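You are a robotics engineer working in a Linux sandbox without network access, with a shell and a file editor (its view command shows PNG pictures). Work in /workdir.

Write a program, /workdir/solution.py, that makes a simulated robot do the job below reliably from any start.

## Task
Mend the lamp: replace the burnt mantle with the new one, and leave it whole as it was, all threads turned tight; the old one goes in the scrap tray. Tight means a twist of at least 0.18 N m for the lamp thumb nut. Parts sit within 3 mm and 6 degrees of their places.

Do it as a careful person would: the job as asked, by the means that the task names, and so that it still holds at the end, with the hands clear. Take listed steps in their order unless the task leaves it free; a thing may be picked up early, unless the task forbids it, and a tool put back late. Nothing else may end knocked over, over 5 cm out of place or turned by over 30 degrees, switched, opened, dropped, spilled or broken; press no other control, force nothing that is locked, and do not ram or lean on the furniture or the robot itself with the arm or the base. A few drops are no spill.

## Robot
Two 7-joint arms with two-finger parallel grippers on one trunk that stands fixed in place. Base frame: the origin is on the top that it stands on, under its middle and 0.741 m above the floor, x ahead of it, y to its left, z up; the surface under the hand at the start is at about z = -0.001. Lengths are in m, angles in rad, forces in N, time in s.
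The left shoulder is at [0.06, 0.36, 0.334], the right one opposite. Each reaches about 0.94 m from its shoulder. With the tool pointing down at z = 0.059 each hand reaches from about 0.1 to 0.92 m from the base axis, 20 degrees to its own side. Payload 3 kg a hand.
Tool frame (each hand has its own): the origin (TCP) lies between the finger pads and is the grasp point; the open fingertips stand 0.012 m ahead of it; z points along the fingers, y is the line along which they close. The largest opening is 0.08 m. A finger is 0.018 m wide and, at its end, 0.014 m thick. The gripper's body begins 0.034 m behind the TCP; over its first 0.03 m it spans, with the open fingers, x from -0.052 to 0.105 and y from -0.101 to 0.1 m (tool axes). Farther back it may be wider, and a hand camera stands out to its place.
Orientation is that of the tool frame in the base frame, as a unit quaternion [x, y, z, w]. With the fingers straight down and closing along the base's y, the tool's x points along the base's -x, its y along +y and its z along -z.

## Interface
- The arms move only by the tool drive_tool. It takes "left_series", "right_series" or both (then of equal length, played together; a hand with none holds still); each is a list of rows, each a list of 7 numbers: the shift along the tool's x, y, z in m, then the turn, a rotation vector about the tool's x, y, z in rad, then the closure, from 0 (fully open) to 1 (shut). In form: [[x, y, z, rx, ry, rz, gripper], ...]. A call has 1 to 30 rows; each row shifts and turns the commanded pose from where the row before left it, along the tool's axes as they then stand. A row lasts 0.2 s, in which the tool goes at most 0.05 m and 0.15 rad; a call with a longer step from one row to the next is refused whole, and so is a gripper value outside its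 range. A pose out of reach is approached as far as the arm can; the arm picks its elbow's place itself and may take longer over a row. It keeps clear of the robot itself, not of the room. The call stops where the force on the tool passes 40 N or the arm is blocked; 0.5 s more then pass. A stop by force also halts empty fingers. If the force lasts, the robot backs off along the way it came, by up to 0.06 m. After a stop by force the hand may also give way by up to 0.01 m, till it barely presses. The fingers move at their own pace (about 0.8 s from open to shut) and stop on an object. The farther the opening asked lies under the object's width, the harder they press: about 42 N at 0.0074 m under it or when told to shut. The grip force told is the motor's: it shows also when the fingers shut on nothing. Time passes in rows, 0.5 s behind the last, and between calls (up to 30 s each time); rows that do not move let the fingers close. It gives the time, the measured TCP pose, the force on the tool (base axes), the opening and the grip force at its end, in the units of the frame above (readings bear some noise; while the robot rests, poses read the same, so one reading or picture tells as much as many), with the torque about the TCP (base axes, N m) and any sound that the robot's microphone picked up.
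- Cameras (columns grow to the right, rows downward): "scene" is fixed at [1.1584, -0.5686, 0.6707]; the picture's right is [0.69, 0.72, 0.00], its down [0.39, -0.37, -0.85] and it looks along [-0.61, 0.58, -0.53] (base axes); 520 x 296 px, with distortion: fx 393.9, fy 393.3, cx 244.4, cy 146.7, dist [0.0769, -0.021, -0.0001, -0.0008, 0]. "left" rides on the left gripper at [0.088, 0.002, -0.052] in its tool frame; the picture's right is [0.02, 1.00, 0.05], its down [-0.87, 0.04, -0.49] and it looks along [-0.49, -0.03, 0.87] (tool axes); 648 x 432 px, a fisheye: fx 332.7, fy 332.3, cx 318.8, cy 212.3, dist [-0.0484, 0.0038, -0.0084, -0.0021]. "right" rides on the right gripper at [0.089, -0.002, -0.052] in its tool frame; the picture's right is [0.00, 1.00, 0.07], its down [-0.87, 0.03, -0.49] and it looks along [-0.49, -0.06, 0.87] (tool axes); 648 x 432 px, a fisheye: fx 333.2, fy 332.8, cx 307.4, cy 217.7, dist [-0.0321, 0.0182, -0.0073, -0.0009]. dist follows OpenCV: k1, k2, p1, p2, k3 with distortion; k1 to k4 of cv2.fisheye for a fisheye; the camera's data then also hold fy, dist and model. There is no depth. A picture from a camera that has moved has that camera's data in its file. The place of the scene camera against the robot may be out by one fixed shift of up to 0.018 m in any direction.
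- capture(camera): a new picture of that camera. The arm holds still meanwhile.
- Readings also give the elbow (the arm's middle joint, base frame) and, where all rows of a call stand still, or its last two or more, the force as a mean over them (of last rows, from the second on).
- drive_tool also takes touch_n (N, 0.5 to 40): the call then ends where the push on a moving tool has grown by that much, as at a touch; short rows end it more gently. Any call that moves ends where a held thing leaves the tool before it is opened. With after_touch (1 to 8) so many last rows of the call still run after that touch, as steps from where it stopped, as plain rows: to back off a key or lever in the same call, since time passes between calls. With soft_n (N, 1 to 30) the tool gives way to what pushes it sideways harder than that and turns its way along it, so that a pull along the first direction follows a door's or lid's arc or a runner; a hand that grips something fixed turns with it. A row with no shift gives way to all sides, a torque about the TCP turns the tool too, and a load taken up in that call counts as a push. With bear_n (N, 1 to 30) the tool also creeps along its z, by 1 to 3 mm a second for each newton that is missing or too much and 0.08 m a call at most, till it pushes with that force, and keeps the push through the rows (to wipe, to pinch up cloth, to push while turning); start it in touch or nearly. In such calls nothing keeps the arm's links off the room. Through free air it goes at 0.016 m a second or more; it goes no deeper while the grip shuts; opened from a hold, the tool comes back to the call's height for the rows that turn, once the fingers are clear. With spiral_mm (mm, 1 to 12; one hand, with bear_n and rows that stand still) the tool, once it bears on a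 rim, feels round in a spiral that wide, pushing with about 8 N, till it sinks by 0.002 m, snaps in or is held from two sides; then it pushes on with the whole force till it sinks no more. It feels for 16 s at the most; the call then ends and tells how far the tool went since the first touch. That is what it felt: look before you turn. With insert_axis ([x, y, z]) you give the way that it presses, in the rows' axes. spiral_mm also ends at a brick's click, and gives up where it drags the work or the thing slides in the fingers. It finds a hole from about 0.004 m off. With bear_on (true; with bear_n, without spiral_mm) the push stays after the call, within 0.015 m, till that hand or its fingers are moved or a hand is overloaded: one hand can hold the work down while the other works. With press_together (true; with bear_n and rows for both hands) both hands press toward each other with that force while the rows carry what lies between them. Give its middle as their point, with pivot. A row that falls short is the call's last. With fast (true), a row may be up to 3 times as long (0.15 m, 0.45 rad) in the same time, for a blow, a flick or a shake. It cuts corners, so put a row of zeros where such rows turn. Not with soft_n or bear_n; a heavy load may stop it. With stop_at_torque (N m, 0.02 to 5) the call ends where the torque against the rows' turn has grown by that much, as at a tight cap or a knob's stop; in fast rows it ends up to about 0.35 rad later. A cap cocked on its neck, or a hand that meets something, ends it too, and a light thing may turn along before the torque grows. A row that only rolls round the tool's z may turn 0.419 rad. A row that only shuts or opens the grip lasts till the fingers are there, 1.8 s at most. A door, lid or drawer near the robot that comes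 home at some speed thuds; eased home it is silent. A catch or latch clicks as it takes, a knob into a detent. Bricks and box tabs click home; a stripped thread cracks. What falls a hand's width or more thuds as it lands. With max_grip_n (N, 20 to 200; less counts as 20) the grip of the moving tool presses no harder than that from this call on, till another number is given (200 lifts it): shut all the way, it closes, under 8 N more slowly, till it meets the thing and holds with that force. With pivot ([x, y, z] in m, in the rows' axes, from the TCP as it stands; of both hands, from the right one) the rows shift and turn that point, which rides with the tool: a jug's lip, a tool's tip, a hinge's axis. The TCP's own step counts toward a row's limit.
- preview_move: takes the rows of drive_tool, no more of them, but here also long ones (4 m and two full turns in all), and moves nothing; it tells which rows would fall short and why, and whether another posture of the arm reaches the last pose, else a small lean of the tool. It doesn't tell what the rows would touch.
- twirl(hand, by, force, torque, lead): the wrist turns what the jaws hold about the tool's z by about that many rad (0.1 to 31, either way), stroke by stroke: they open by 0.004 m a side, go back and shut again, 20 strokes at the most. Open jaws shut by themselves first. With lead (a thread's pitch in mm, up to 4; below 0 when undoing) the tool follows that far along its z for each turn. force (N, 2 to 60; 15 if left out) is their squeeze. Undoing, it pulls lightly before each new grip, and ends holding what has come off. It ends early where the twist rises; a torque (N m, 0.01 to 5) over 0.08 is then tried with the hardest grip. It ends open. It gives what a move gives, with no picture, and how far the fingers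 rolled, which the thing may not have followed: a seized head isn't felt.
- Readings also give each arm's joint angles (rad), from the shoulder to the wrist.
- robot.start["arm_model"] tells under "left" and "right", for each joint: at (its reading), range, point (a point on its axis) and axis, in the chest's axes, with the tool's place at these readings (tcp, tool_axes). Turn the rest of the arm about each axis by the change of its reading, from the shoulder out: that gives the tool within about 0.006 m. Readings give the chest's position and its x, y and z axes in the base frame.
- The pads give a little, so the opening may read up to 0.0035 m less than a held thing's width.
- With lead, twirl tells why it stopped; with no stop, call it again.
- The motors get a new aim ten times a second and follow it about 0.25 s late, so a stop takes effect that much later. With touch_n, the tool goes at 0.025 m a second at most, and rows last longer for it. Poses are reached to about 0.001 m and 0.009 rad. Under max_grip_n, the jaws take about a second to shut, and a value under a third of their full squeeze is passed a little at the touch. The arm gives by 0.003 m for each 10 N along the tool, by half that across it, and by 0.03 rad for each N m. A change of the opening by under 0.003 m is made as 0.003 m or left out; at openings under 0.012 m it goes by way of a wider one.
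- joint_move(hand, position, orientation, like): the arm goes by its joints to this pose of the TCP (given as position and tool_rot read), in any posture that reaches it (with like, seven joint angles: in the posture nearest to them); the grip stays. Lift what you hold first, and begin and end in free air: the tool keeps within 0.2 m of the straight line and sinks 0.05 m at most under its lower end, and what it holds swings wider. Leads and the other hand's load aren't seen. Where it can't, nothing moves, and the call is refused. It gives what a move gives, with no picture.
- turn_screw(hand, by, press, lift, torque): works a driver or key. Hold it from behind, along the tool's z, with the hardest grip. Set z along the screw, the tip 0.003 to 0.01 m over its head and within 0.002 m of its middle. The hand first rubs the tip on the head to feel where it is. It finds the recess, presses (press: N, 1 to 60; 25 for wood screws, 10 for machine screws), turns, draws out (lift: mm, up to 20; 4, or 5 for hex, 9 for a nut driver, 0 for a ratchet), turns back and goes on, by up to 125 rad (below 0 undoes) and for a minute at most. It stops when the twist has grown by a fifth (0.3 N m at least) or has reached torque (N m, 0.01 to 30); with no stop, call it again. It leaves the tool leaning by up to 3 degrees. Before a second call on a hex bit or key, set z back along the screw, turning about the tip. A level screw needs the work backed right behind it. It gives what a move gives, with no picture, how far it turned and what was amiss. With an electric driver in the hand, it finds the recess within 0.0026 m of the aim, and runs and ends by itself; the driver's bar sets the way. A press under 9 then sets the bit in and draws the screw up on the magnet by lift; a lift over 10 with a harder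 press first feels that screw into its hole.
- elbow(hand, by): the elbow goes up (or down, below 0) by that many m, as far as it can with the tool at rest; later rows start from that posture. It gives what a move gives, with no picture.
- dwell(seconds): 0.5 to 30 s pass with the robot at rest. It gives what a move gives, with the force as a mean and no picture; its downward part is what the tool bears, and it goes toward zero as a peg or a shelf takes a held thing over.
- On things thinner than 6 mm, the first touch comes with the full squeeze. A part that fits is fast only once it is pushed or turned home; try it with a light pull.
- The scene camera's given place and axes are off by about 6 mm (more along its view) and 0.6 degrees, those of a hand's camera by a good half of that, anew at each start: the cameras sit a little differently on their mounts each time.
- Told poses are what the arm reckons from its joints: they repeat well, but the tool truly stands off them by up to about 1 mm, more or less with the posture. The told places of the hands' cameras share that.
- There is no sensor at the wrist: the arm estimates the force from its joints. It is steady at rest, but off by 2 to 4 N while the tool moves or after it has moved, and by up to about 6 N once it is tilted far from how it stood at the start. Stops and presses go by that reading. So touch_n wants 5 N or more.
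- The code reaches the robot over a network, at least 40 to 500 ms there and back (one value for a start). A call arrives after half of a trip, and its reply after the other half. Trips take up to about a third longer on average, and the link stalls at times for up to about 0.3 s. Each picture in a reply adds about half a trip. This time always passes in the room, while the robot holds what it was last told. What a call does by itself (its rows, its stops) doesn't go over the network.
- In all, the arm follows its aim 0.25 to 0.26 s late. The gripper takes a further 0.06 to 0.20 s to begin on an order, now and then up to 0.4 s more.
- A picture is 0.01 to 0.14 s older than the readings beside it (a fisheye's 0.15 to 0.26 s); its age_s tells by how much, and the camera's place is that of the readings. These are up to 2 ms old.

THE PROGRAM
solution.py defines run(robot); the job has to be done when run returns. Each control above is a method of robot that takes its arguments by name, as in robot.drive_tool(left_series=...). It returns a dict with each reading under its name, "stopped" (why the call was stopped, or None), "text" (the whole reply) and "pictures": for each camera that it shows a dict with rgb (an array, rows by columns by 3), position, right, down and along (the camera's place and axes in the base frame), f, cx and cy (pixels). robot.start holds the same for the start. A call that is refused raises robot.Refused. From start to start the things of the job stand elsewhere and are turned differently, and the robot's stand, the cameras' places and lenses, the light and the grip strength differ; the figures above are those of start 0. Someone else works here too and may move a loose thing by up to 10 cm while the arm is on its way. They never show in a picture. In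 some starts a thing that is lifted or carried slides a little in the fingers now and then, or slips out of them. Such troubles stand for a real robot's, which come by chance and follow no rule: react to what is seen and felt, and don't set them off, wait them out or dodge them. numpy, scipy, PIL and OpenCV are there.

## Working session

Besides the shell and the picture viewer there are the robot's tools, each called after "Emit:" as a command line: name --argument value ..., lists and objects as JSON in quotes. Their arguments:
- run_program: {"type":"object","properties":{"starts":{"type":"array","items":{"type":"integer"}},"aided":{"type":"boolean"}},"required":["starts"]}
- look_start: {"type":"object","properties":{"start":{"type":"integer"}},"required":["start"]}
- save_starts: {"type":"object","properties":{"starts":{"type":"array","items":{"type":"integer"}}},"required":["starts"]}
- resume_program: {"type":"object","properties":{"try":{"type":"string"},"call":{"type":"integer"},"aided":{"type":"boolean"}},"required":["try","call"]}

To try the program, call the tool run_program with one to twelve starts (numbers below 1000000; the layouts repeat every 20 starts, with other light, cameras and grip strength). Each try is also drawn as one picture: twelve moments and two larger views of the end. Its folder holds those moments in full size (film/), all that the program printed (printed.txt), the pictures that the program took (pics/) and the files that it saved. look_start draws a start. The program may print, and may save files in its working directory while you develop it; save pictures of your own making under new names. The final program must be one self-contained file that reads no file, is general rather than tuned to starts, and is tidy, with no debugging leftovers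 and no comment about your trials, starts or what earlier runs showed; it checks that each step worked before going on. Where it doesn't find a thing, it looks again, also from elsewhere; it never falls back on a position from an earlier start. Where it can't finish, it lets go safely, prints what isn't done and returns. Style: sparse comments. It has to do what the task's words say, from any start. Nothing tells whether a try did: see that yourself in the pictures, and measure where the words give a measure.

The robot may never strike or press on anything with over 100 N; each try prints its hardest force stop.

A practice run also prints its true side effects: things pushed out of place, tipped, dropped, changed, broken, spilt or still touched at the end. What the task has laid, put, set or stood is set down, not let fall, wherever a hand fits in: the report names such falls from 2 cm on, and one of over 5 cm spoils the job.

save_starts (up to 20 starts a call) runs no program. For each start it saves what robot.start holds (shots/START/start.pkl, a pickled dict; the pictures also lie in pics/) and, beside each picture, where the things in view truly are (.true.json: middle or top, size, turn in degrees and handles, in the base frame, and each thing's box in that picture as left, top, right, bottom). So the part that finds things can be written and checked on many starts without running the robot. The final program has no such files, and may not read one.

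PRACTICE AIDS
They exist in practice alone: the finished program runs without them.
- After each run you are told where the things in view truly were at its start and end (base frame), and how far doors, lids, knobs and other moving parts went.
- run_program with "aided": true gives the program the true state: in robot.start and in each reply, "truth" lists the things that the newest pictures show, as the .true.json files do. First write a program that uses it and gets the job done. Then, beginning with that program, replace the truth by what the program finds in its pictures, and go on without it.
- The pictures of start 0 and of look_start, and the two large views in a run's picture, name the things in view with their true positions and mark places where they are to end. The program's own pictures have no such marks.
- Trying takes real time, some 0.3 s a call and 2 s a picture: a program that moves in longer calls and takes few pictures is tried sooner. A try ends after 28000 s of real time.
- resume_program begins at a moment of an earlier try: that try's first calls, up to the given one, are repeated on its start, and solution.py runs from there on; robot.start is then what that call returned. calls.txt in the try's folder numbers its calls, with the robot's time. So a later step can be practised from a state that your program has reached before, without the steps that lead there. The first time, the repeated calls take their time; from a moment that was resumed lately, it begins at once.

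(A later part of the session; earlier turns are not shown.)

```bash
cd /workdir/dev && cat p0*.py p1*.py p2*.py p3*.py
```

```text
"""Replace the burnt mantle of a paraffin lamp."""

import itertools
import time
from collections import namedtuple
from contextlib import suppress
from functools import cached_property, partial, reduce
from operator import attrgetter

import cv2
import numpy as np
from scipy import ndimage
from scipy.optimize import least_squares
from scipy.sparse.csgraph import dijkstra
from scipy.spatial.transform import Rotation

UP = np.array([0.0, 0.0, 1.0])
DOWNWARD = np.diag([-1.0, 1.0, -1.0])
OPENING = 0.08
FINGERTIP = np.array([0.009, 0.0, 0.012])
SLANT = np.pi / 4


class Failed(Exception):
    """A step cannot be completed."""


class Lost(Exception):
    """The fingers do not have the part that they should hold."""


def spin(vector):
    return Rotation.from_rotvec(vector).as_matrix()


def spin_of(matrix):
    return Rotation.from_matrix(matrix).as_rotvec()


def norm(v):
    return np.linalg.norm(v, axis=-1)


def unit(v):
    v = np.asarray(v, float)
    return v / (norm(v)[..., None] + 1e-12)


def wrap(angle):
    return (angle + np.pi) % (2 * np.pi) - np.pi


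def heading(angle):
    angle = np.asarray(angle, float)
    return np.stack([np.cos(angle), np.sin(angle), 0 * angle], -1)


def shortfall(value, wanted, scale):
    return (np.maximum(wanted - value, 0) / scale) ** 2


def at_height(point, z):
    return np.array([point[0], point[1], z])


# ---------------------------------------------------------------- motion

class Pose:
    """A tool pose. The yaw is not wrapped, so it also tells how the wrist is wound."""

    def __init__(self, p, yaw, lean=0.0):
        self.p = np.array(p, float)
        self.yaw = float(yaw)
        self.lean = np.array([0.0, lean, 0.0] if np.isscalar(lean) else lean, float)
        self.R = spin(self.yaw * UP) @ DOWNWARD @ spin(self.lean)

    @classmethod
    def of(cls, p, R, near):
        yaw = near + wrap(np.arctan2(-R[0, 1], R[1, 1]) - near)
        return cls(p, yaw, spin_of((spin(yaw * UP) @ DOWNWARD).T @ R))

    def shifted(self, by):
        return Pose(self.p + by, self.yaw, self.lean)

    def raised(self, by):
        return self.shifted(by * UP)

    def toward(self, other, t):
        return Pose(self.p + t * (other.p - self.p), self.yaw + t * (other.yaw - self.yaw),
                    self.lean + t * (other.lean - self.lean))

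    def is_like(self, other):
        """Whether the poses are about the same but for their height."""
        return norm((other.p - self.p)[:2]) < 0.012 and self.angle_to(other) < 0.1

    def angle_to(self, other):
        return abs(other.yaw - self.yaw) + norm(other.lean - self.lean)

    def line_to(self, other, step=0.04, turn=0.14):
        n = int(np.ceil(max(1, norm(other.p - self.p) / step, self.angle_to(other) / turn)))
        return [self.toward(other, (i + 1) / n) for i in range(n)]


class Post(namedtuple("Post", "foot radius top")):
    """An upright cylinder to keep clear of."""

    def distance(self, points):
        side = norm(points[..., :2] - np.asarray(self.foot)[:2]) - self.radius
        over = points[..., 2] - self.top
        return np.hypot(side.clip(0), over.clip(0)) + np.maximum(side, over).clip(max=0)


class Block(namedtuple("Block", "middle axes half")):
    """A box to keep clear of."""

    def distance(self, points):
        out = np.abs((points - self.middle) @ self.axes) - self.half
        return norm(out.clip(0)) + out.max(-1).clip(max=0)


class Balls(namedtuple("Balls", "middles radii")):
    """Spheres to keep clear of."""

    def distance(self, points):
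        return reduce(np.minimum, (norm(points - middle) - radius for middle, radius in zip(*self)))


# The robot keeps its hands out of these zones round the feet of its arms.
KEEP_OUT = [Post((0.06, y), 0.097, 0.25) for y in (-0.36, 0.36)]


def clearance(middles, radii, obstacles):
    gap = np.ones(middles.shape[:-2])
    for obstacle in obstacles:
        gap = np.minimum(gap, (obstacle.distance(middles) - radii).min(-1))
    return gap


class Kinematics:
    """Postures of one arm, for many tool poses at once."""

    # Spheres over the hand (x, y, z, radius in the tool frame) and over the forearm
    # (back from the wrist, to the side, radius).
    HAND = np.array(
        [[0, y, z, 0.012] for y in (-0.007, 0, 0.007) for z in (0, -0.02)]
        + [[0, y, z, 0.024] for y in np.linspace(-0.08, 0.08, 7) for z in (-0.055, -0.085)]
        + [[0.09, 0, -0.055, 0.02], [0.055, 0, -0.07, 0.012], [-0.033, 0, -0.056, 0.021],
           [0, 0, -0.13, 0.047], [0, 0, -0.19, 0.052], [0, 0, -0.24, 0.052],
           [0, -0.06, -0.125, 0.033], [0, 0.06, -0.125, 0.033]])
    FINGERS = 6
    FOREARM = np.array([[0, 0, 0.06], [0, 0.07, 0.06], [0.07, 0.09, 0.038], [0.12, 0.085, 0.038],
                        [0.18, 0.05, 0.05], [0.22, 0, 0.06], [0.29, 0, 0.06]])

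    def __init__(self, start, hand):
        model = start["arm_model"][hand]
        chest, axes = np.array(start["chest position"]), np.array(start["chest axes"])
        self.at = np.array(model["at"])
        self.low, self.high = np.array(model["range"]).T
        self.low[5] = 0.03  # The wrist is bent one way only.
        self.points = np.array(model["point"]) @ axes + chest
        self.axes = unit(np.array(model["axis"]) @ axes)
        self.tcp = np.array(model["tcp"]) @ axes + chest
        self.tool = spin(spin_of((np.array(model["tool_axes"]) @ axes).T))
        self.shoulder = self.points[0]
        self.mirror = np.sign(self.axes[0, 2])

    def forward(self, q):
        R, t = np.tile(np.eye(3), (len(q), 1, 1)), np.zeros((len(q), 3))
        points, axes = [], []
        for point, axis, angle in zip(self.points, self.axes, (q - self.at).T):
            points.append(R @ point + t)
            axes.append(R @ axis)
            K = np.cross(np.eye(3), axis)
            angle = angle[:, None, None]
            R = R @ (np.eye(3) + np.sin(angle) * K + (1 - np.cos(angle)) * (K @ K))
            t = points[-1] - R @ point
        return np.stack(points, 1), np.stack(axes, 1), R @ self.tcp + t, R @ self.tool

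    def approach(self, q, p, R, rounds=3):
        """Move the postures q toward the poses; gives them with what is left to go."""
        for i in range(rounds + 1):
            points, axes, tcp, tool = self.forward(q)
            error = np.hstack([p - tcp, 0.2 * spin_of(R @ tool.transpose(0, 2, 1))])
            if i == rounds:
                return q, norm(error)
            Jt = np.concatenate([np.cross(axes, tcp[:, None] - points), 0.2 * axes], 2)
            J = Jt.transpose(0, 2, 1)
            rest = -0.3 * q * np.eye(7)[2]
            wanted = error[..., None] - J @ rest[..., None]
            change = rest + (Jt @ np.linalg.solve(J @ Jt + 1e-4 * np.eye(6), wanted))[..., 0]
            change /= np.maximum(1, np.abs(change).max(1, keepdims=True) / 0.3)
            q = np.clip(q + change, self.low, self.high)

    def bearing(self, p):
        return np.arctan2(p[..., 1] - self.shoulder[1], p[..., 0] - self.shoulder[0])

    def wound(self, p, R, q):
        """The tool pose with the yaw that goes with the posture."""
        return Pose.of(p, R, self.bearing(p) - self.mirror * q[6])

    def postures(self, poses):
        """The elbow-up posture for each pose, and how awkward it is."""
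        p, yaw, lean = (np.array([getattr(pose, key) for pose in poses]) for key in ("p", "yaw", "lean"))
        q = np.tile([0, 0.3, 0, 2.0, 0, np.pi - 2.3, 0], (len(poses), 1))
        q[:, 0], q[:, 6] = self.mirror * self.bearing(p), self.mirror * (self.bearing(p) - yaw)
        origin = self.forward(q)[2]
        for t in (0.2, 0.4, 0.6, 0.8, 1, 1, 1):
            R = spin(yaw[:, None] * UP) @ DOWNWARD @ spin(t * lean)
            q, miss = self.approach(q, origin + t * (p - origin), R)
        return q, self.strain(q) + miss / 0.0005

    def strain(self, q):
        """Grows near joint limits, and with a stretched or tilted elbow."""
        margin = np.minimum(q - self.low, self.high - q)
        return shortfall(margin, 0.45, 0.25).sum(1) + shortfall(np.abs(q[:, 3]), 1.2, 0.5) + 0.2 * q[:, 2] ** 2

    def body(self, q, opening, load=None):
        """Spheres that cover the hand, its load and the links."""
        points, axes, tcp, tool = self.forward(q)
        spheres = self.HAND.copy() if load is None else np.vstack([self.HAND, np.column_stack(load)])
        spheres[:self.FINGERS, 1] += np.sign(spheres[:self.FINGERS, 1]) * opening / 2
        hand = tcp[:, None] + spheres[:, :3] @ tool.transpose(0, 2, 1)
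        forearm = points[:, 5:6] + self.mirror * (self.FOREARM[:, 1:2] * axes[:, 5:6]
                                                  - self.FOREARM[:, :1] * axes[:, 4:5])
        return (np.concatenate([hand, forearm, points[:, 3:4]], 1),
                np.concatenate([spheres[:, 3], self.FOREARM[:, 2], [0.1]]))


class Arm:
    """One arm, driven through absolute poses."""

    def __init__(self, robot, hand):
        self.robot, self.hand = robot, hand
        self.kin = Kinematics(robot.start, hand)
        self.closure = self.held_width = 0.0
        self.missed = []
        self.read(robot.start)

    def read(self, reply, expected=None):
        def get(name):
            return np.array(reply[f"{self.hand}_{name}"])

        self.joints, self.force, self.torque = get("joint angles"), get("wrist_force"), get("wrist_torque")
        self.width = float(get("width"))
        self.pose = self.kin.wound(get("position"), Rotation.from_quat(get("tool_rot")).as_matrix(), self.joints)
        # The aim is the commanded pose that rows start from; readings pull it back slowly.
        self.aim = self.pose
        if expected is not None and not reply["stopped"] and self.is_at(expected):
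            self.aim = Pose.of(expected.p, expected.R, self.pose.yaw).toward(self.pose, 0.3)
        return reply["stopped"]

    def is_at(self, pose, within=0.003):
        return norm(self.pose.p - pose.p) < within and norm(spin_of(self.pose.R.T @ pose.R)) < 10 * within

    def call(self, control, expected=None, **arguments):
        stopped = self.read(control(**arguments), expected)
        if self.held_width and "left the tool" in (stopped or ""):
            self.shut()
        if self.width < self.held_width - 0.007:
            raise Lost
        return stopped

    def rows(self, poses):
        return [[*(a.R.T @ (b.p - a.p)).tolist(), *spin_of(a.R.T @ b.R).tolist(), self.closure]
                for a, b in zip([self.aim, *poses], poses)]

    def drive(self, poses, **options):
        """Go through the poses, one row each; gives the reason of a stop, if any."""
        rows = self.rows(poses)
        for i in range(0, len(rows), 30):
            series = {f"{self.hand}_series": rows[i:i + 30]}
            stopped = self.call(self.robot.drive_tool, poses[i:i + 30][-1], **series, **options)
            if stopped:
                return stopped
        return None

    def move(self, *goals, step=0.04, turn=0.14, **options):
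        legs = [a.line_to(b, step, turn) for a, b in zip([self.aim, *goals], goals)]
        return self.drive(list(itertools.chain(*legs)), **options)

    def go(self, *goals, step=0.015):
        if self.move(*goals, step=step) and self.move(goals[-1], step=step / 2):
            raise Failed("the hand is blocked")

    def settle(self, goal, within=0.0003):
        for _ in range(3):
            if norm((goal.p - self.pose.p)[:2]) < within and self.is_at(goal, 0.001):
                return None
            self.aim = self.aim.toward(self.pose, 0.4)
            stopped = self.move(goal, step=0.02)
            if stopped:
                return stopped
        return None

    def roll(self, angle, advance=0.0, **options):
        """Turn about the tool's own axis, clockwise seen from above."""
        n = int(abs(angle) / 0.41) + 1
        start = self.aim
        return self.drive([Pose.of(start.p + t * advance * start.R[:, 2], start.R @ spin(t * angle * UP),
                                   start.yaw - t * angle) for t in np.arange(1, n + 1) / n], **options)

    def open(self, width=OPENING):
        self.held_width = 0.0
        closure = float(np.clip(1 - width / OPENING, 0, 1))
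        if closure != self.closure or abs(self.width - width) > 0.003:
            self.closure = closure
            self.drive([self.aim])

    def shut(self, squeeze=20):
        self.closure = 1.0
        self.drive([self.aim], max_grip_n=squeeze)

    def park(self):
        """Lift the arm out of the other one's way; gives the room that it takes."""
        pose = Pose([0.4, self.kin.shoulder[1], 0.62], self.aim.yaw)
        self.swing(pose, self.kin.postures([pose])[0][0])
        middles, radii = self.kin.body(self.joints[None], self.width)
        points, axes = (found[0] for found in self.kin.forward(self.joints[None])[:2])
        upper_arm = [points[1] + 0.065 * axes[1], points[1] - 0.065 * axes[1], (points[1] + points[3]) / 2]
        return Balls(np.vstack([middles[0], upper_arm]), np.append(radii, [0.07] * 3))

    def yaws(self, point, step=0.15):
        """The yaws that the wrist can be wound to over a point; a leaning tool gets a little farther."""
        windings = np.arange(self.kin.low[6] - 0.9, self.kin.high[6] + 0.9, step)
        return self.kin.bearing(point) - self.kin.mirror * windings

    def reaches(self, pose):
        series = {f"{self.hand}_series": self.rows(self.aim.line_to(pose, 1, 1.5))}
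        with suppress(self.robot.Refused):
            return "no clear posture" not in self.robot.preview_move(**series)["text"]
        return True

    def lift_elbow(self):
        if abs(self.joints[2]) > 0.3:
            with suppress(self.robot.Refused):
                self.call(self.robot.elbow, self.aim, hand=self.hand, by=0.3)
            note("   elbow", self.joints)  # DEV

    def swing(self, pose, posture):
        """Go by the joints; if that is refused, trace the same way with the tool."""
        try:
            return self.call(self.robot.joint_move, hand=self.hand, position=pose.p.tolist(), like=posture.tolist(),
                             orientation=Rotation.from_matrix(pose.R).as_quat().tolist())
        except self.robot.Refused:
            import sys; note("REFUSED", sys.exc_info()[1], self.joints, posture)  # DEV
            way = np.linspace(self.joints, posture, 3 + int(np.abs(posture - self.joints).sum() / 0.15))[1:-1]
            return self.move(*map(self.kin.wound, *self.kin.forward(way)[2:], way), pose)

    def route(self, goal, obstacles, load=None):
        """Poses and postures along the cheapest way to the goal, and the least clearance on it."""
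        start = self.pose
        poses = [start, goal] + [end.raised(h) for end in (start, goal) for h in (0.05, 0.12, 0.2, 0.3)]
        for t, turn, z, out in itertools.product((0, 0.5, 1), (0, 0.5, 1), (0.3, 0.43), (-0.12, 0, 0.12)):
            p, turned = start.toward(goal, t).p, start.toward(goal, turn)
            poses.append(Pose(at_height(p, z) + out * heading(self.kin.bearing(p)), turned.yaw, turned.lean))
        q, effort = self.kin.postures(poses)
        q[0] = self.joints
        gaps = clearance(*self.kin.body(q, self.width, load), obstacles)
        costs = 0.25 + 0.25 * np.abs(q[:, None] - q).max(-1) + crowding(gaps) + effort * (0.5 + effort)
        checked = {}
        while True:
            before, path = dijkstra(costs, indices=0, return_predecessors=True)[1], [1]
            while path[0]:
                path.insert(0, before[path[0]])
            legs = list(zip(path, path[1:]))
            if all(leg in checked for leg in legs):
                return [(poses[j], q[j]) for _, j in legs], min(checked[leg] for leg in legs) - min(gaps[0], 0)
            for i, j in set(legs) - set(checked):
                along = np.linspace(q[i], q[j], 4 + int(np.abs(q[i] - q[j]).max() / 0.06))
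                gap = clearance(*self.kin.body(along, self.width, load), obstacles)
                tcp = self.kin.forward(along)[2]
                strays = norm(tcp - np.linspace(tcp[0], tcp[-1], len(tcp))).max() > 0.16 \
                    or tcp[:, 2].min() < tcp[[0, -1], 2].min() - 0.035
                costs[i, j] += 1e3 * strays + crowding(gap.min()) - crowding(gaps[[i, j]].min()) \
                    + 0.03 * crowding(gap).sum()
                checked[i, j] = gap.min()


def crowding(gap):
    return shortfall(gap, 0.05, 0.02) + shortfall(gap, 0.015, 0.004) + 3 * np.maximum(0.1 - gap, 0)


class Options:
    """Poses to choose from, each reached from `lift` straight above."""

    def __init__(self, arm, poses, lift, opening, ground, obstacles):
        self.arm, self.poses = arm, poses
        kin = arm.kin
        q, self.effort = kin.postures(poses)
        self.detour = 0.05 * np.abs(q - arm.joints).max(1)
        p, R = np.array([pose.p for pose in poses]), np.array([pose.R for pose in poses])
        bodies = []
        for height in np.linspace(0, lift, 1 + int(np.ceil(lift / 0.035))):
            q, miss = kin.approach(q, p + height * UP, R)
            self.effort = np.maximum(self.effort, kin.strain(q) + miss / 0.0005)
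            middles, self.radii = kin.body(q, opening)
            bodies.append(middles)
        self.middles = np.stack(bodies, 1)
        self.gaps = clearance(self.middles, self.radii, obstacles).min(1)
        fingers = clearance(bodies[0][:, :kin.FINGERS], self.radii[:kin.FINGERS], KEEP_OUT)
        rest = clearance(bodies[0][:, kin.FINGERS:], self.radii[kin.FINGERS:], ground + KEEP_OUT)
        self.effort += shortfall(fingers, 0.014, 0.001) + shortfall(rest, 0.012, 0.003)
        self.detour += [100 * sum(map(pose.is_like, arm.missed)) for pose in poses]

    def costs(self, more_obstacles=()):
        gaps = np.minimum(self.gaps, clearance(self.middles, self.radii, more_obstacles).min(1))
        return self.effort + self.detour + crowding(gaps)

    def sweep(self):
        """The room that the arm takes at the best pose."""
        middles = self.middles[np.argmin(self.costs())]
        return Balls(middles.reshape(-1, 3), np.tile(self.radii, len(middles)))

    def choose(self):
        poses = [self.poses[i] for i in np.argsort(self.costs())[:12] if self.gaps[i] > -0.008]
        if not poses:
            raise Failed("there is no room for the hand")
        pose = next(filter(self.arm.reaches, poses), poses[0]); note("   choice", poses.index(pose), np.sort(self.costs())[:3]); return pose  # DEV
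        return next(filter(self.arm.reaches, poses), poses[0])

# ---------------------------------------------------------------- the lamp and the bench

# Proportions at scale 1. A part is gripped `depth` under its top, where it is `width` wide,
# with the tool leaning by `lean`; `seat` is the height of its foot on the lamp, which the
# cameras tell within `doubt`, and `tilts` are the angles at which it can rest on the table.
Part = namedtuple("Part", "name height radius width depth lean seat doubt tilts")
NUT = Part("thumb nut", 0.014, 0.013, 0.0255, 0.0015, 0.0, 0.1728, 0.0028, (0, 90, 180))
HOOD = Part("hood", 0.0317, 0.04, 0.0365, 0.005, 0.0, 0.1412, 0.0028, (0, 124))
GLOBE = Part("globe", 0.0688, 0.028, 0.0557, 0.009, SLANT, 0.0781, 0.0028, (0, 90))
BURNT = Part("burnt mantle", 0.041, 0.0126, 0.0245, 0.012, SLANT, 0.093, 0.006, (0, 84, 96))
FRESH = BURNT._replace(name="new mantle")
LIKE_ENDED = (GLOBE, BURNT, FRESH)
REACH_IN = 0.003
ROD_TOP = 0.1836
LEAD = 0.00114 / (2 * np.pi)
TIGHT = 0.18
TRAY = np.array([0.062, 0.049, 0.0135])


class Place(namedtuple("Place", "foot axis", defaults=[UP])):
    """Where a round thing is."""

    def seen_from(self, pose):
        return Place((self.foot - pose.p) @ pose.R, self.axis @ pose.R)

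    def carried_by(self, pose):
        return Place(pose.p + pose.R @ self.foot, pose.R @ self.axis)


def between(a, b):
    """The shortest turn from one direction to another."""
    axis = np.cross(a, b) + [0, 1e-7, 0]
    return unit(axis) * np.arctan2(norm(axis), a @ b)


def upright_pose(grip, foot, yaw):
    """The pose that stands a thing, held at `grip` in the tool frame, on `foot`."""
    pose = Pose(foot, yaw, between(grip.axis, -UP))
    return pose.shifted(-pose.R @ grip.foot)


def standing_lean(grip):
    """The lean of the tool at which a thing, held at `grip`, stands upright."""
    return np.arctan2(grip.axis[0], -grip.axis[2])


def is_endwise(grip):
    return abs(grip.axis[1]) > 0.7


def is_handy(part, grip):
    """Whether a grip is near enough to the one that the part is fitted with."""
    return not is_endwise(grip) and abs(standing_lean(grip) - part.lean) < 0.3


class Bench:
    """What is known about the things on the table."""

    def __init__(self):
        self.scale = 1.07
        self.table = self.lamp = self.tray = self.leaflet = None
        # Fitted parts with how far they are from their seats, loose ones with their places.
        self.fitted = {part: np.zeros(3) for part in (BURNT, GLOBE, HOOD, NUT)}
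        self.loose = {}

    def on_table(self, point):
        return at_height(point, self.lamp[2])

    def over_tray(self, points, margin=0.005):
        return (np.abs((points - self.tray.middle) @ self.tray.axes) < TRAY - margin)[..., :2].all(-1)

    def floor(self, point):
        return self.lamp[2] + 0.0035 * self.over_tray(point)

    def seat(self, part):
        return self.lamp + self.scale * part.seat * UP + self.fitted.get(part, 0)

    def rod_top(self):
        return self.lamp[2] + self.scale * ROD_TOP

    def slack(self):
        return self.fitted[NUT][2]

    def middle(self, part, place):
        return place.foot + self.scale * part.height / 2 * place.axis

    def reversed(self, part, place):
        return Place(place.foot + self.scale * part.height * place.axis, -place.axis)

    def record(self, part, place):
        """Note where a part is; one with like ends has toppled away from where its foot was."""
        last, self.loose[part] = self.loose.get(part, place), place
        if part in LIKE_ENDED and self.is_lying(part) and place.axis @ (self.middle(part, place) - last.foot) < 0:
            self.loose[part] = self.reversed(part, place)

    def is_lying(self, part):
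        return part in self.loose and abs(self.loose[part].axis[2]) < 0.9

    def is_aside(self, part):
        return part in self.loose

    def is_scrapped(self, part):
        return part in self.loose and self.over_tray(self.middle(part, self.loose[part]))

    def is_on_rod(self, part):
        return part in self.fitted

    def is_seated(self, part):
        return part in self.fitted and norm(self.fitted[part]) < part.doubt

    def grip_of(self, part):
        axis = np.array([np.sin(part.lean), 0, -np.cos(part.lean)])
        return Place(REACH_IN * UP - self.scale * (part.height - part.depth) * axis, axis)

    def as_gripped(self, part, pose):
        """The place of a loose part; a lying one with like ends has its top at the handier end."""
        places = [self.loose[part]]
        if part in LIKE_ENDED and self.is_lying(part):
            places.append(self.reversed(part, places[0]))
        return min(places, key=lambda place: abs(standing_lean(place.seen_from(pose)) - 0.1))

    def opening(self, part):
        return OPENING if self.is_lying(part) else min(OPENING, self.scale * part.width + 0.02)

    def bulk(self, part, place):
        height, radius = self.scale * part.height, self.scale * part.radius
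        ball = min(radius, height / 2)
        round_about = heading(np.arange(6) * np.pi / 3) @ spin(between(UP, place.axis)).T
        middles = [place.foot + h * place.axis + (radius - ball) * round_about for h in (ball, height - ball)]
        return Balls(np.vstack(middles), np.full(12, 1.15 * ball))

    def lamp_bulk(self, shift=0.0):
        foot = self.lamp + shift
        tiers = [(0.066, 0.06), (0.042, 0.087), (0.004, ROD_TOP)] \
            + [(part.radius, part.seat + part.height) for part in self.fitted]
        return [Post(foot, self.scale * r, foot[2] + self.scale * z) for r, z in tiers]

    def fixtures(self):
        mast = spin([0, -0.22, 0])
        found = [*self.leaflet, Post((0, 0), 0.05, 0.11),
                 Block(0.1 * UP + 0.4 * mast[:, 2], mast, np.array([0.018, 0.018, 0.4]))]
        for y in (-0.36, 0.36):
            found += [Post((0.06, y), 0.06, 0.4), Post((0.05, y), 0.08, 0.06), Post((-0.01, y), 0.09, 0.06),
                      Block(np.array([0.04, y, -0.02]), np.eye(3), np.array([0.12, 0.1, 0.02]))]
        return found

    def ground(self):
        """What only the fingers may come near."""
        return [Post((0, 0), 9.0, self.lamp[2]), self.tray]

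    def obstacles(self, *but):
        return self.fixtures() + ([] if "lamp" in but else self.lamp_bulk()) \
            + ([] if "tray" in but else [self.tray]) \
            + [self.bulk(part, place) for part, place in self.loose.items() if part not in but]


def leaflet_blocks(front, yaw, width):
    """The leaning board and its base, from the middle of its front edge."""
    along, back = heading(yaw), heading(yaw + np.pi / 2)
    slope = 0.866 * UP + 0.5 * back
    return [Block(front + 0.365 * width * slope, np.array([along, slope, np.cross(along, slope)]).T,
                  np.array([width / 2, 0.365 * width, 0.003])),
            Block(front + 0.229 * width * back, spin(yaw * UP), np.array([width / 2, 0.229 * width, 0.004]))]
```

```bash
cd /workdir/dev && cat p4*.py p5*.py
```

```text
# ---------------------------------------------------------------- pictures

# Tints that edges are told by are directions in (lightness, blueness).
ANY, PALE, DARK, BLUE, BRASS = (0, 0), (1, 0), (-1, 0), (0, 1), (0, -1)
RED, PAPER = "red", "paper"


class View:
    """A picture with its camera."""

    def __init__(self, picture, arm=None):
        self.rgb = np.float32(picture["rgb"])
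        self.hand, self.tool, self.opening = (arm.hand, arm.pose, arm.width) if arm else (None,) * 3
        self.focal = np.array([picture["f"], picture.get("fy", picture["f"])])
        self.centre = np.array([picture["cx"], picture["cy"]]) - 0.5
        self.fisheye = picture.get("model") == "fisheye"
        self.bend = [*list(picture.get("dist", []))[:4 if self.fisheye else 2][::-1], 1]
        axes = np.array([picture["right"], picture["down"], picture["along"]]).T
        self.told = np.array(picture["position"]), spin(spin_of(axes))
        self.p, self.R = self.told
        self.load = []

    def correct(self, mount):
        """Apply a shift and a turn of the camera on its bracket."""
        self.p = self.told[0] + self.tool.R @ mount[:3]
        self.R = self.told[1] @ spin(mount[3:])

    def project(self, points):
        local = (points - self.p) @ self.R
        off = norm(local[..., :2]) + 1e-12
        angle = np.arctan2(off, local[..., 2])
        spread = angle.clip(max=1.3) if self.fisheye else np.tan(angle.clip(max=0.9))
        return local[..., :2] * (spread * np.polyval(self.bend, spread ** 2) / off)[..., None] * self.focal \
            + self.centre

    def rays(self, pixels):
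        flat = (np.asarray(pixels) - self.centre) / self.focal
        spreads = np.linspace(0, 1.3, 200)
        spread = np.interp(norm(flat), spreads * np.polyval(self.bend, spreads ** 2), spreads)
        angle = np.asarray(spread if self.fisheye else np.arctan(spread))[..., None]
        return np.concatenate([unit(flat) * np.sin(angle), np.cos(angle)], -1) @ self.R.T

    def shows(self, points):
        """Whether points fall in the picture and are not behind the fingers."""
        pixels = self.project(points)
        inside = ((pixels > 2) & (pixels < np.array(self.rgb.shape[1::-1]) - 3)).all(-1)
        if self.tool is None:
            return inside
        inside &= norm(pixels - self.centre) < 0.51 * self.rgb.shape[1]
        eye, ray = (self.p - self.tool.p) @ self.tool.R, (points - self.p) @ self.tool.R + 1e-12
        for side in (-1, 1):
            for box in (((-0.011, -0.001, -0.02), (0.011, 0.017, 0.014)),
                        ((-0.012, 0.0, -0.06), (0.012, 0.034, -0.01)),
                        ((-0.03, -0.05, -0.06), (0.03, 0.1, -0.033))):
                corners = (np.array(box) + [0, self.opening / 2, 0]) * [1, side, 1]
                a, b = (corners[0] - eye) / ray, (corners[1] - eye) / ray
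                enter, leave = np.minimum(a, b).max(-1), np.maximum(a, b).min(-1)
                inside &= (enter > leave) | (enter > 1) | (leave < 0)
        return inside

    def sample(self, image, pixels):
        flat = np.float32(pixels).reshape(-1, 2)
        padded = np.pad(flat, ((0, 1024 - len(flat) % 1024), (0, 0))).reshape(-1, 1024, 2)
        values = cv2.remap(image, padded, None, cv2.INTER_LINEAR, borderMode=cv2.BORDER_REPLICATE)
        return values.reshape(-1, *image.shape[2:])[:len(flat)].reshape(pixels.shape[:-1] + image.shape[2:])

    def at(self, image, points):
        return self.sample(image, self.project(points))

    @cached_property
    def colours(self):
        """How blue, red, pale and so on each pixel is; unknown behind the fingers."""
        pixels = np.moveaxis(np.indices(self.rgb.shape[:2])[::-1, ::2, ::2], 0, -1)
        shown = cv2.resize(np.uint8(self.shows(self.p + self.rays(pixels))), self.rgb.shape[1::-1])
        r, g, b = np.where(shown, np.moveaxis(np.log(blur(self.rgb, 0.8) + 8), -1, 0), np.nan)
        return {BLUE: (b - r).clip(0.15, 0.55) / 0.25, RED: (r - g).clip(0.35, 0.7) / 0.25, BRASS: (g - b) / 0.35,
                PAPER: (b - np.nanpercentile(b, 55)).clip(0.1, 0.6) / 0.4, PALE: (2 * b - r) / 0.6, DARK: -r / 0.6}

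    def pixel_size(self, point):
        return norm(point - self.p) / self.focal[0]

    @cached_property
    def slopes(self):
        """Relative gradients of lightness and of blue against yellow."""
        light, blue = blur(self.rgb.mean(-1), 0.9), blur(self.rgb[..., 2] - self.rgb[..., 0], 1.3) / 2
        level = blur(light, 10) + 15
        return np.dstack([np.gradient(image, axis=axis) / level for image in (light, blue) for axis in (1, 0)])

    def edges(self, pixels, normals, tints):
        """Strength and likeness of edges across which the tint falls off along the normal."""
        slopes = self.sample(self.slopes, pixels)
        across = slopes[..., 0::2] * normals[..., :1] + slopes[..., 1::2] * normals[..., 1:]
        power, total = (across ** 2).sum(-1), (slopes ** 2).sum(-1)
        power *= (across * tints).sum(-1) <= 0
        return np.sqrt(power), (2 * power - total).clip(0) / (total + 0.015 ** 2)


def blur(image, sigma):
    return cv2.GaussianBlur(np.float32(image), (0, 0), sigma)


def grid(*axes):
    return np.stack(np.meshgrid(*axes), -1).reshape(-1, len(axes))


def ring_pairs(height, first, second, count=12):
    out = heading(np.arange(count) * 2 * np.pi / count)
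    return np.stack([first * out, second * out]) + height * UP


def frame_pairs(half, bands, count):
    along = (np.arange(count) + 0.5) / count * 2 - 1
    border = np.vstack([grid(along, (-1, 1), [0]), grid((-1, 1), along, [0])])
    return np.stack([np.vstack([border * half + side * band * np.trunc(border) for band in bands])
                     for side in (-1, 1)])


def locate(views, colour, pairs, guesses, steps, count=1, sees=lambda view, trials: True):
    """The best (x, y, z, yaw, size) for a figure whose first points show more of a colour than its second."""

    def contrast(trials):
        if len(trials) > 2000:
            return np.concatenate([contrast(half) for half in np.array_split(trials, 2)])
        turns = spin(trials[:, 3:4] * UP).transpose(0, 2, 1)
        points = trials[:, None, :3] + pairs[:, None] @ (trials[:, 4, None, None] * turns)
        return sum(np.nan_to_num(np.tanh(np.subtract(*view.at(view.colours[colour], points)))).mean(1)
                   * sees(view, trials) for view in views)

    scores, found = contrast(guesses), []
    moves = grid(*[(-step, 0, step) if step else [0] for step in steps])
    for _ in range(count):
        best = guesses[np.argmax(scores)]
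        scores[norm((guesses - best)[:, :2]) < 0.025] = -1
        for pace in (0.6, 0.6, 0.4, 0.4, 0.2, 0.2, 0.1, 0.1, 0.05, 0.05):
            best = best + pace * moves[np.argmax(contrast(best + pace * moves))]
        found.append((contrast(best[None])[0], best))
    return sorted(found, key=lambda candidate: -candidate[0])


class Table:
    """The table top: where two pictures from different places agree when laid on its plane."""

    CELL, CORNER = 0.003, np.array([-0.1, -0.7])

    def __init__(self, pairs, level):
        cells = np.moveaxis(np.indices((400, 467)), 0, -1) * self.CELL + self.CORNER
        points = np.dstack([cells, np.full(cells.shape[:2], level)])
        found = np.zeros(cells.shape[:2], bool)
        for pair in pairs:
            flat = [np.log(view.at(blur(view.rgb, 0.7), points).sum(-1) + 10) for view in pair]
            a, b = (np.tanh((blur(image, 1) - blur(image, 3)) / 0.02) for image in flat)
            agree = blur(a * b, 7) > 0.55 * (blur(a * a + b * b, 7) / 2 + 0.01)
            found |= agree & pair[0].shows(points) & pair[1].shows(points)
        self.depth = ndimage.distance_transform_edt(np.pad(ndimage.binary_fill_holes(found)[1:-1, 1:-1], 1))

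    def inside(self, points):
        """How far the points lie inside the edge."""
        cells = (points[..., :2] - self.CORNER) / self.CELL
        return self.CELL * ndimage.map_coordinates(self.depth, np.moveaxis(cells, -1, 0), order=0) - 0.02

# ---------------------------------------------------------------- fitting round things

# A form is a profile of (height, radius) corners with its tint, and its sharp rims as
# (height, radius, tint inside), all in mm.
Form = namedtuple("Form", "profile tint rims")
SOCK = [(0, 10.3), (5, 10.3), (5, 8), (12, 11.6), (20.5, 12.5), (29, 11.6), (36, 8), (36, 10.3), (41, 10.3)]
TANK = Form([(0, 54), (30, 53), (45, 45), (56, 20), (72, 15), (73, 33.5), (78, 33.5)], None,
            [(86.2, 33.65, PALE), (85.1, 30.4, DARK)])
ROD = Form([(93, 3.4), (183.2, 3.4)], BRASS, [(183.2, 3.4, BRASS)])
FORMS = {
    NUT: Form([(0, 8), (3.9, 8), (3.9, 13), (14, 13)], BRASS,
              [(14, 13, ANY), (14, 3.85, DARK), (3.9, 13, BRASS), (0, 8, ANY), (0, 4.8, ANY)]),
    HOOD: Form([(1.7, 40), (15.8, 18.55), (31.75, 18.55)], BLUE,
               [(1.7, 40.05, BLUE), (31.75, 18.55, ANY), (31.75, 4.2, DARK)]),
    GLOBE: Form([(0, 0), (68.8, 0)], None,
                [(68.5, 27.55, PALE), (67.7, 25.3, DARK), (2.2, 27.55, PALE), (1.4, 25.35, DARK)]),
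    FRESH: Form(SOCK, PALE, [(41, 10.3, PALE), (39.9, 4.25, DARK), (0, 10.3, PALE), (1.1, 4.25, DARK)]),
    BURNT: Form(SOCK, DARK, [(41, 10.3, ANY), (39.9, 4.25, DARK), (0, 10.3, DARK)]),
}


class Solid:
    """A form somewhere in the room."""

    def __init__(self, form, place, scale):
        self.form, self.foot = form, place.foot
        self.axes = 0.001 * scale * spin(between(UP, place.axis))

    def world(self, points):
        return self.foot + points @ self.axes.T

    def local(self, points):
        return (points - self.foot) @ np.linalg.inv(self.axes).T

    def hides(self, eye, points):
        heights, radii = np.array(self.form.profile, float).T
        start = self.local(points)
        ray = unit(self.local(eye) - start)
        size = np.hypot(radii.max(), heights[-1] / 2)
        nearest = ((heights[-1] / 2 * UP - start) * ray).sum(-1, keepdims=True)
        along = start[:, None] + (nearest + np.arange(-size, size, 1.5)).clip(1.5)[..., None] * ray[:, None]
        return (norm(along[..., :2]) < np.interp(along[..., 2] + 0.2, heights, radii, 0, 0) - 0.3).any(1)

    def contour(self, eye):
        """Points of the rims and of the silhouette, with their tangents and tints."""
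        found = []
        for height, radius, tint in self.form.rims:
            out = heading(np.linspace(0, 2 * np.pi, int(24 + 1.5 * radius), endpoint=False))
            found += [(radius * o + height * UP, (-o[1], o[0], 0), tint) for o in out]
        eye = self.local(eye)
        for (h0, r0), (h1, r1) in zip(self.form.profile, self.form.profile[1:]) if self.form.tint else ():
            slope = (r1 - r0) / (h1 - h0 + 1e-9)
            facing = (r0 + slope * (eye[2] - h0)) / norm(eye[:2])
            for side in (-1, 1) if abs(facing) < 0.7 else ():
                out = heading(np.arctan2(eye[1], eye[0]) + side * np.arccos(facing))
                found += [((r0 + slope * (h - h0)) * out + h * UP, slope * out + UP, self.form.tint)
                          for h in np.arange(h0 + 0.75, h1, 1.5)]
        return [np.array(column, float) for column in zip(*found)]

    def depth(self):
        """How far it reaches under the middle of its foot."""
        lowest = self.axes[2]
        return max(r * norm(lowest[:2]) - h * lowest[2] for h, r, *_ in [(0, 0), *self.form.rims])


class Outline:
    """The part of a solid's contour that a view shows."""

    def __init__(self, view, solid, hiders=()):
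        points, tangents, tints = solid.contour(view.p)
        seen = view.shows(solid.world(points))
        for hider in {solid, *hiders, *view.load}:
            seen &= ~hider.hides(view.p, solid.world(points))
        self.view, self.points, self.tints = view, points[seen], tints[seen]
        self.pixels = self.project(solid)
        normals = unit(view.project(solid.world(self.points + 0.1 * tangents[seen])) - self.pixels) @ [[0, 1], [-1, 0]]
        outward = self.pixels - view.project(solid.world(self.points * UP))
        self.normals = normals * np.sign((normals * outward).sum(-1, keepdims=True))
        self.weights = None

    def project(self, solid, shifts=0.0):
        return self.view.project(solid.world(self.points) + shifts)

    def likeness(self, solid, shifts=0.0):
        return self.view.edges(self.project(solid, shifts), self.normals, self.tints)[1]

    def snap(self, reach):
        """Move each point to the clearest edge within reach."""
        steps = np.arange(-reach - 1, reach + 1.01, 0.25)
        strength, likeness = self.view.edges(self.pixels + steps[:, None, None] * self.normals, self.normals, self.tints)
        strength = ndimage.gaussian_filter1d(strength, 2, axis=0, mode="nearest")
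        peaks = (strength[4:-4] > strength[3:-5]) & (strength[4:-4] >= strength[5:-3])
        merit = peaks * (likeness * np.sqrt(strength) * np.exp(-0.5 * (steps[:, None] / reach) ** 2))[4:-4]
        best = 4 + merit.argmax(0)
        self.pixels = self.pixels + steps[best, None] * self.normals
        self.weights = likeness[best, np.arange(len(best))] * merit.any(0)
        return self

    def misfit(self, solid):
        return ((self.project(solid) - self.pixels) * self.normals).sum(-1)


def adjust(misfit, weights, x, spread, tolerances):
    """Robust least squares for parameters that are expected within their spread of zero."""
    for tolerance in tolerances:
        r = misfit(x)
        J = np.array([(misfit(x + 1e-3 * step) - r) / 1e-3 for step in np.diag(spread)])
        w = weights / (1 + (r / tolerance) ** 2)
        x = x - spread * np.linalg.solve((J * w) @ J.T + np.eye(len(x)), J @ (w * r) + x / spread)
    return x


Fit = namedtuple("Fit", "x score scores outlines")


def fit(view, model, spread, x, hiders=()):
    """Fit the solids `model(x)` to a view's edges."""

    def misfit(trial):
        moved = model(trial)
        return np.concatenate([outline.misfit(moved[i]) for i, outline in outlines])

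    for reach in (4, 2, 1.5):
        solids = model(x)
        outlines = [(i, Outline(view, solid, [*solids, *hiders]).snap(reach)) for i, solid in enumerate(solids)]
        weights = np.concatenate([outline.weights for _, outline in outlines])
        x = adjust(misfit, weights, x, np.array(spread), (0.6 * reach, 0.4 * reach))
    solids = model(x)
    matched = np.array([outline.weights @ np.exp(-outline.misfit(solids[i]) ** 2) for i, outline in outlines])
    counts = np.array([len(outline.weights) for _, outline in outlines])
    return Fit(x, matched.sum() / (counts.sum() + 10), matched / (counts + 10), outlines)


def sweep(view, solids, directions, reach, hiders=()):
    """The shift along the directions at which the solids best match a view's edges."""
    step = 1.5 * view.pixel_size(solids[-1].foot)
    shifts = grid(*[np.arange(-reach, reach, step)] * len(directions)) @ directions
    score = sum(Outline(view, solid, [*solids, *hiders]).likeness(solid, shifts[:, None]).sum(-1)
                for solid in solids)
    return shifts[np.argmax(score)]
```

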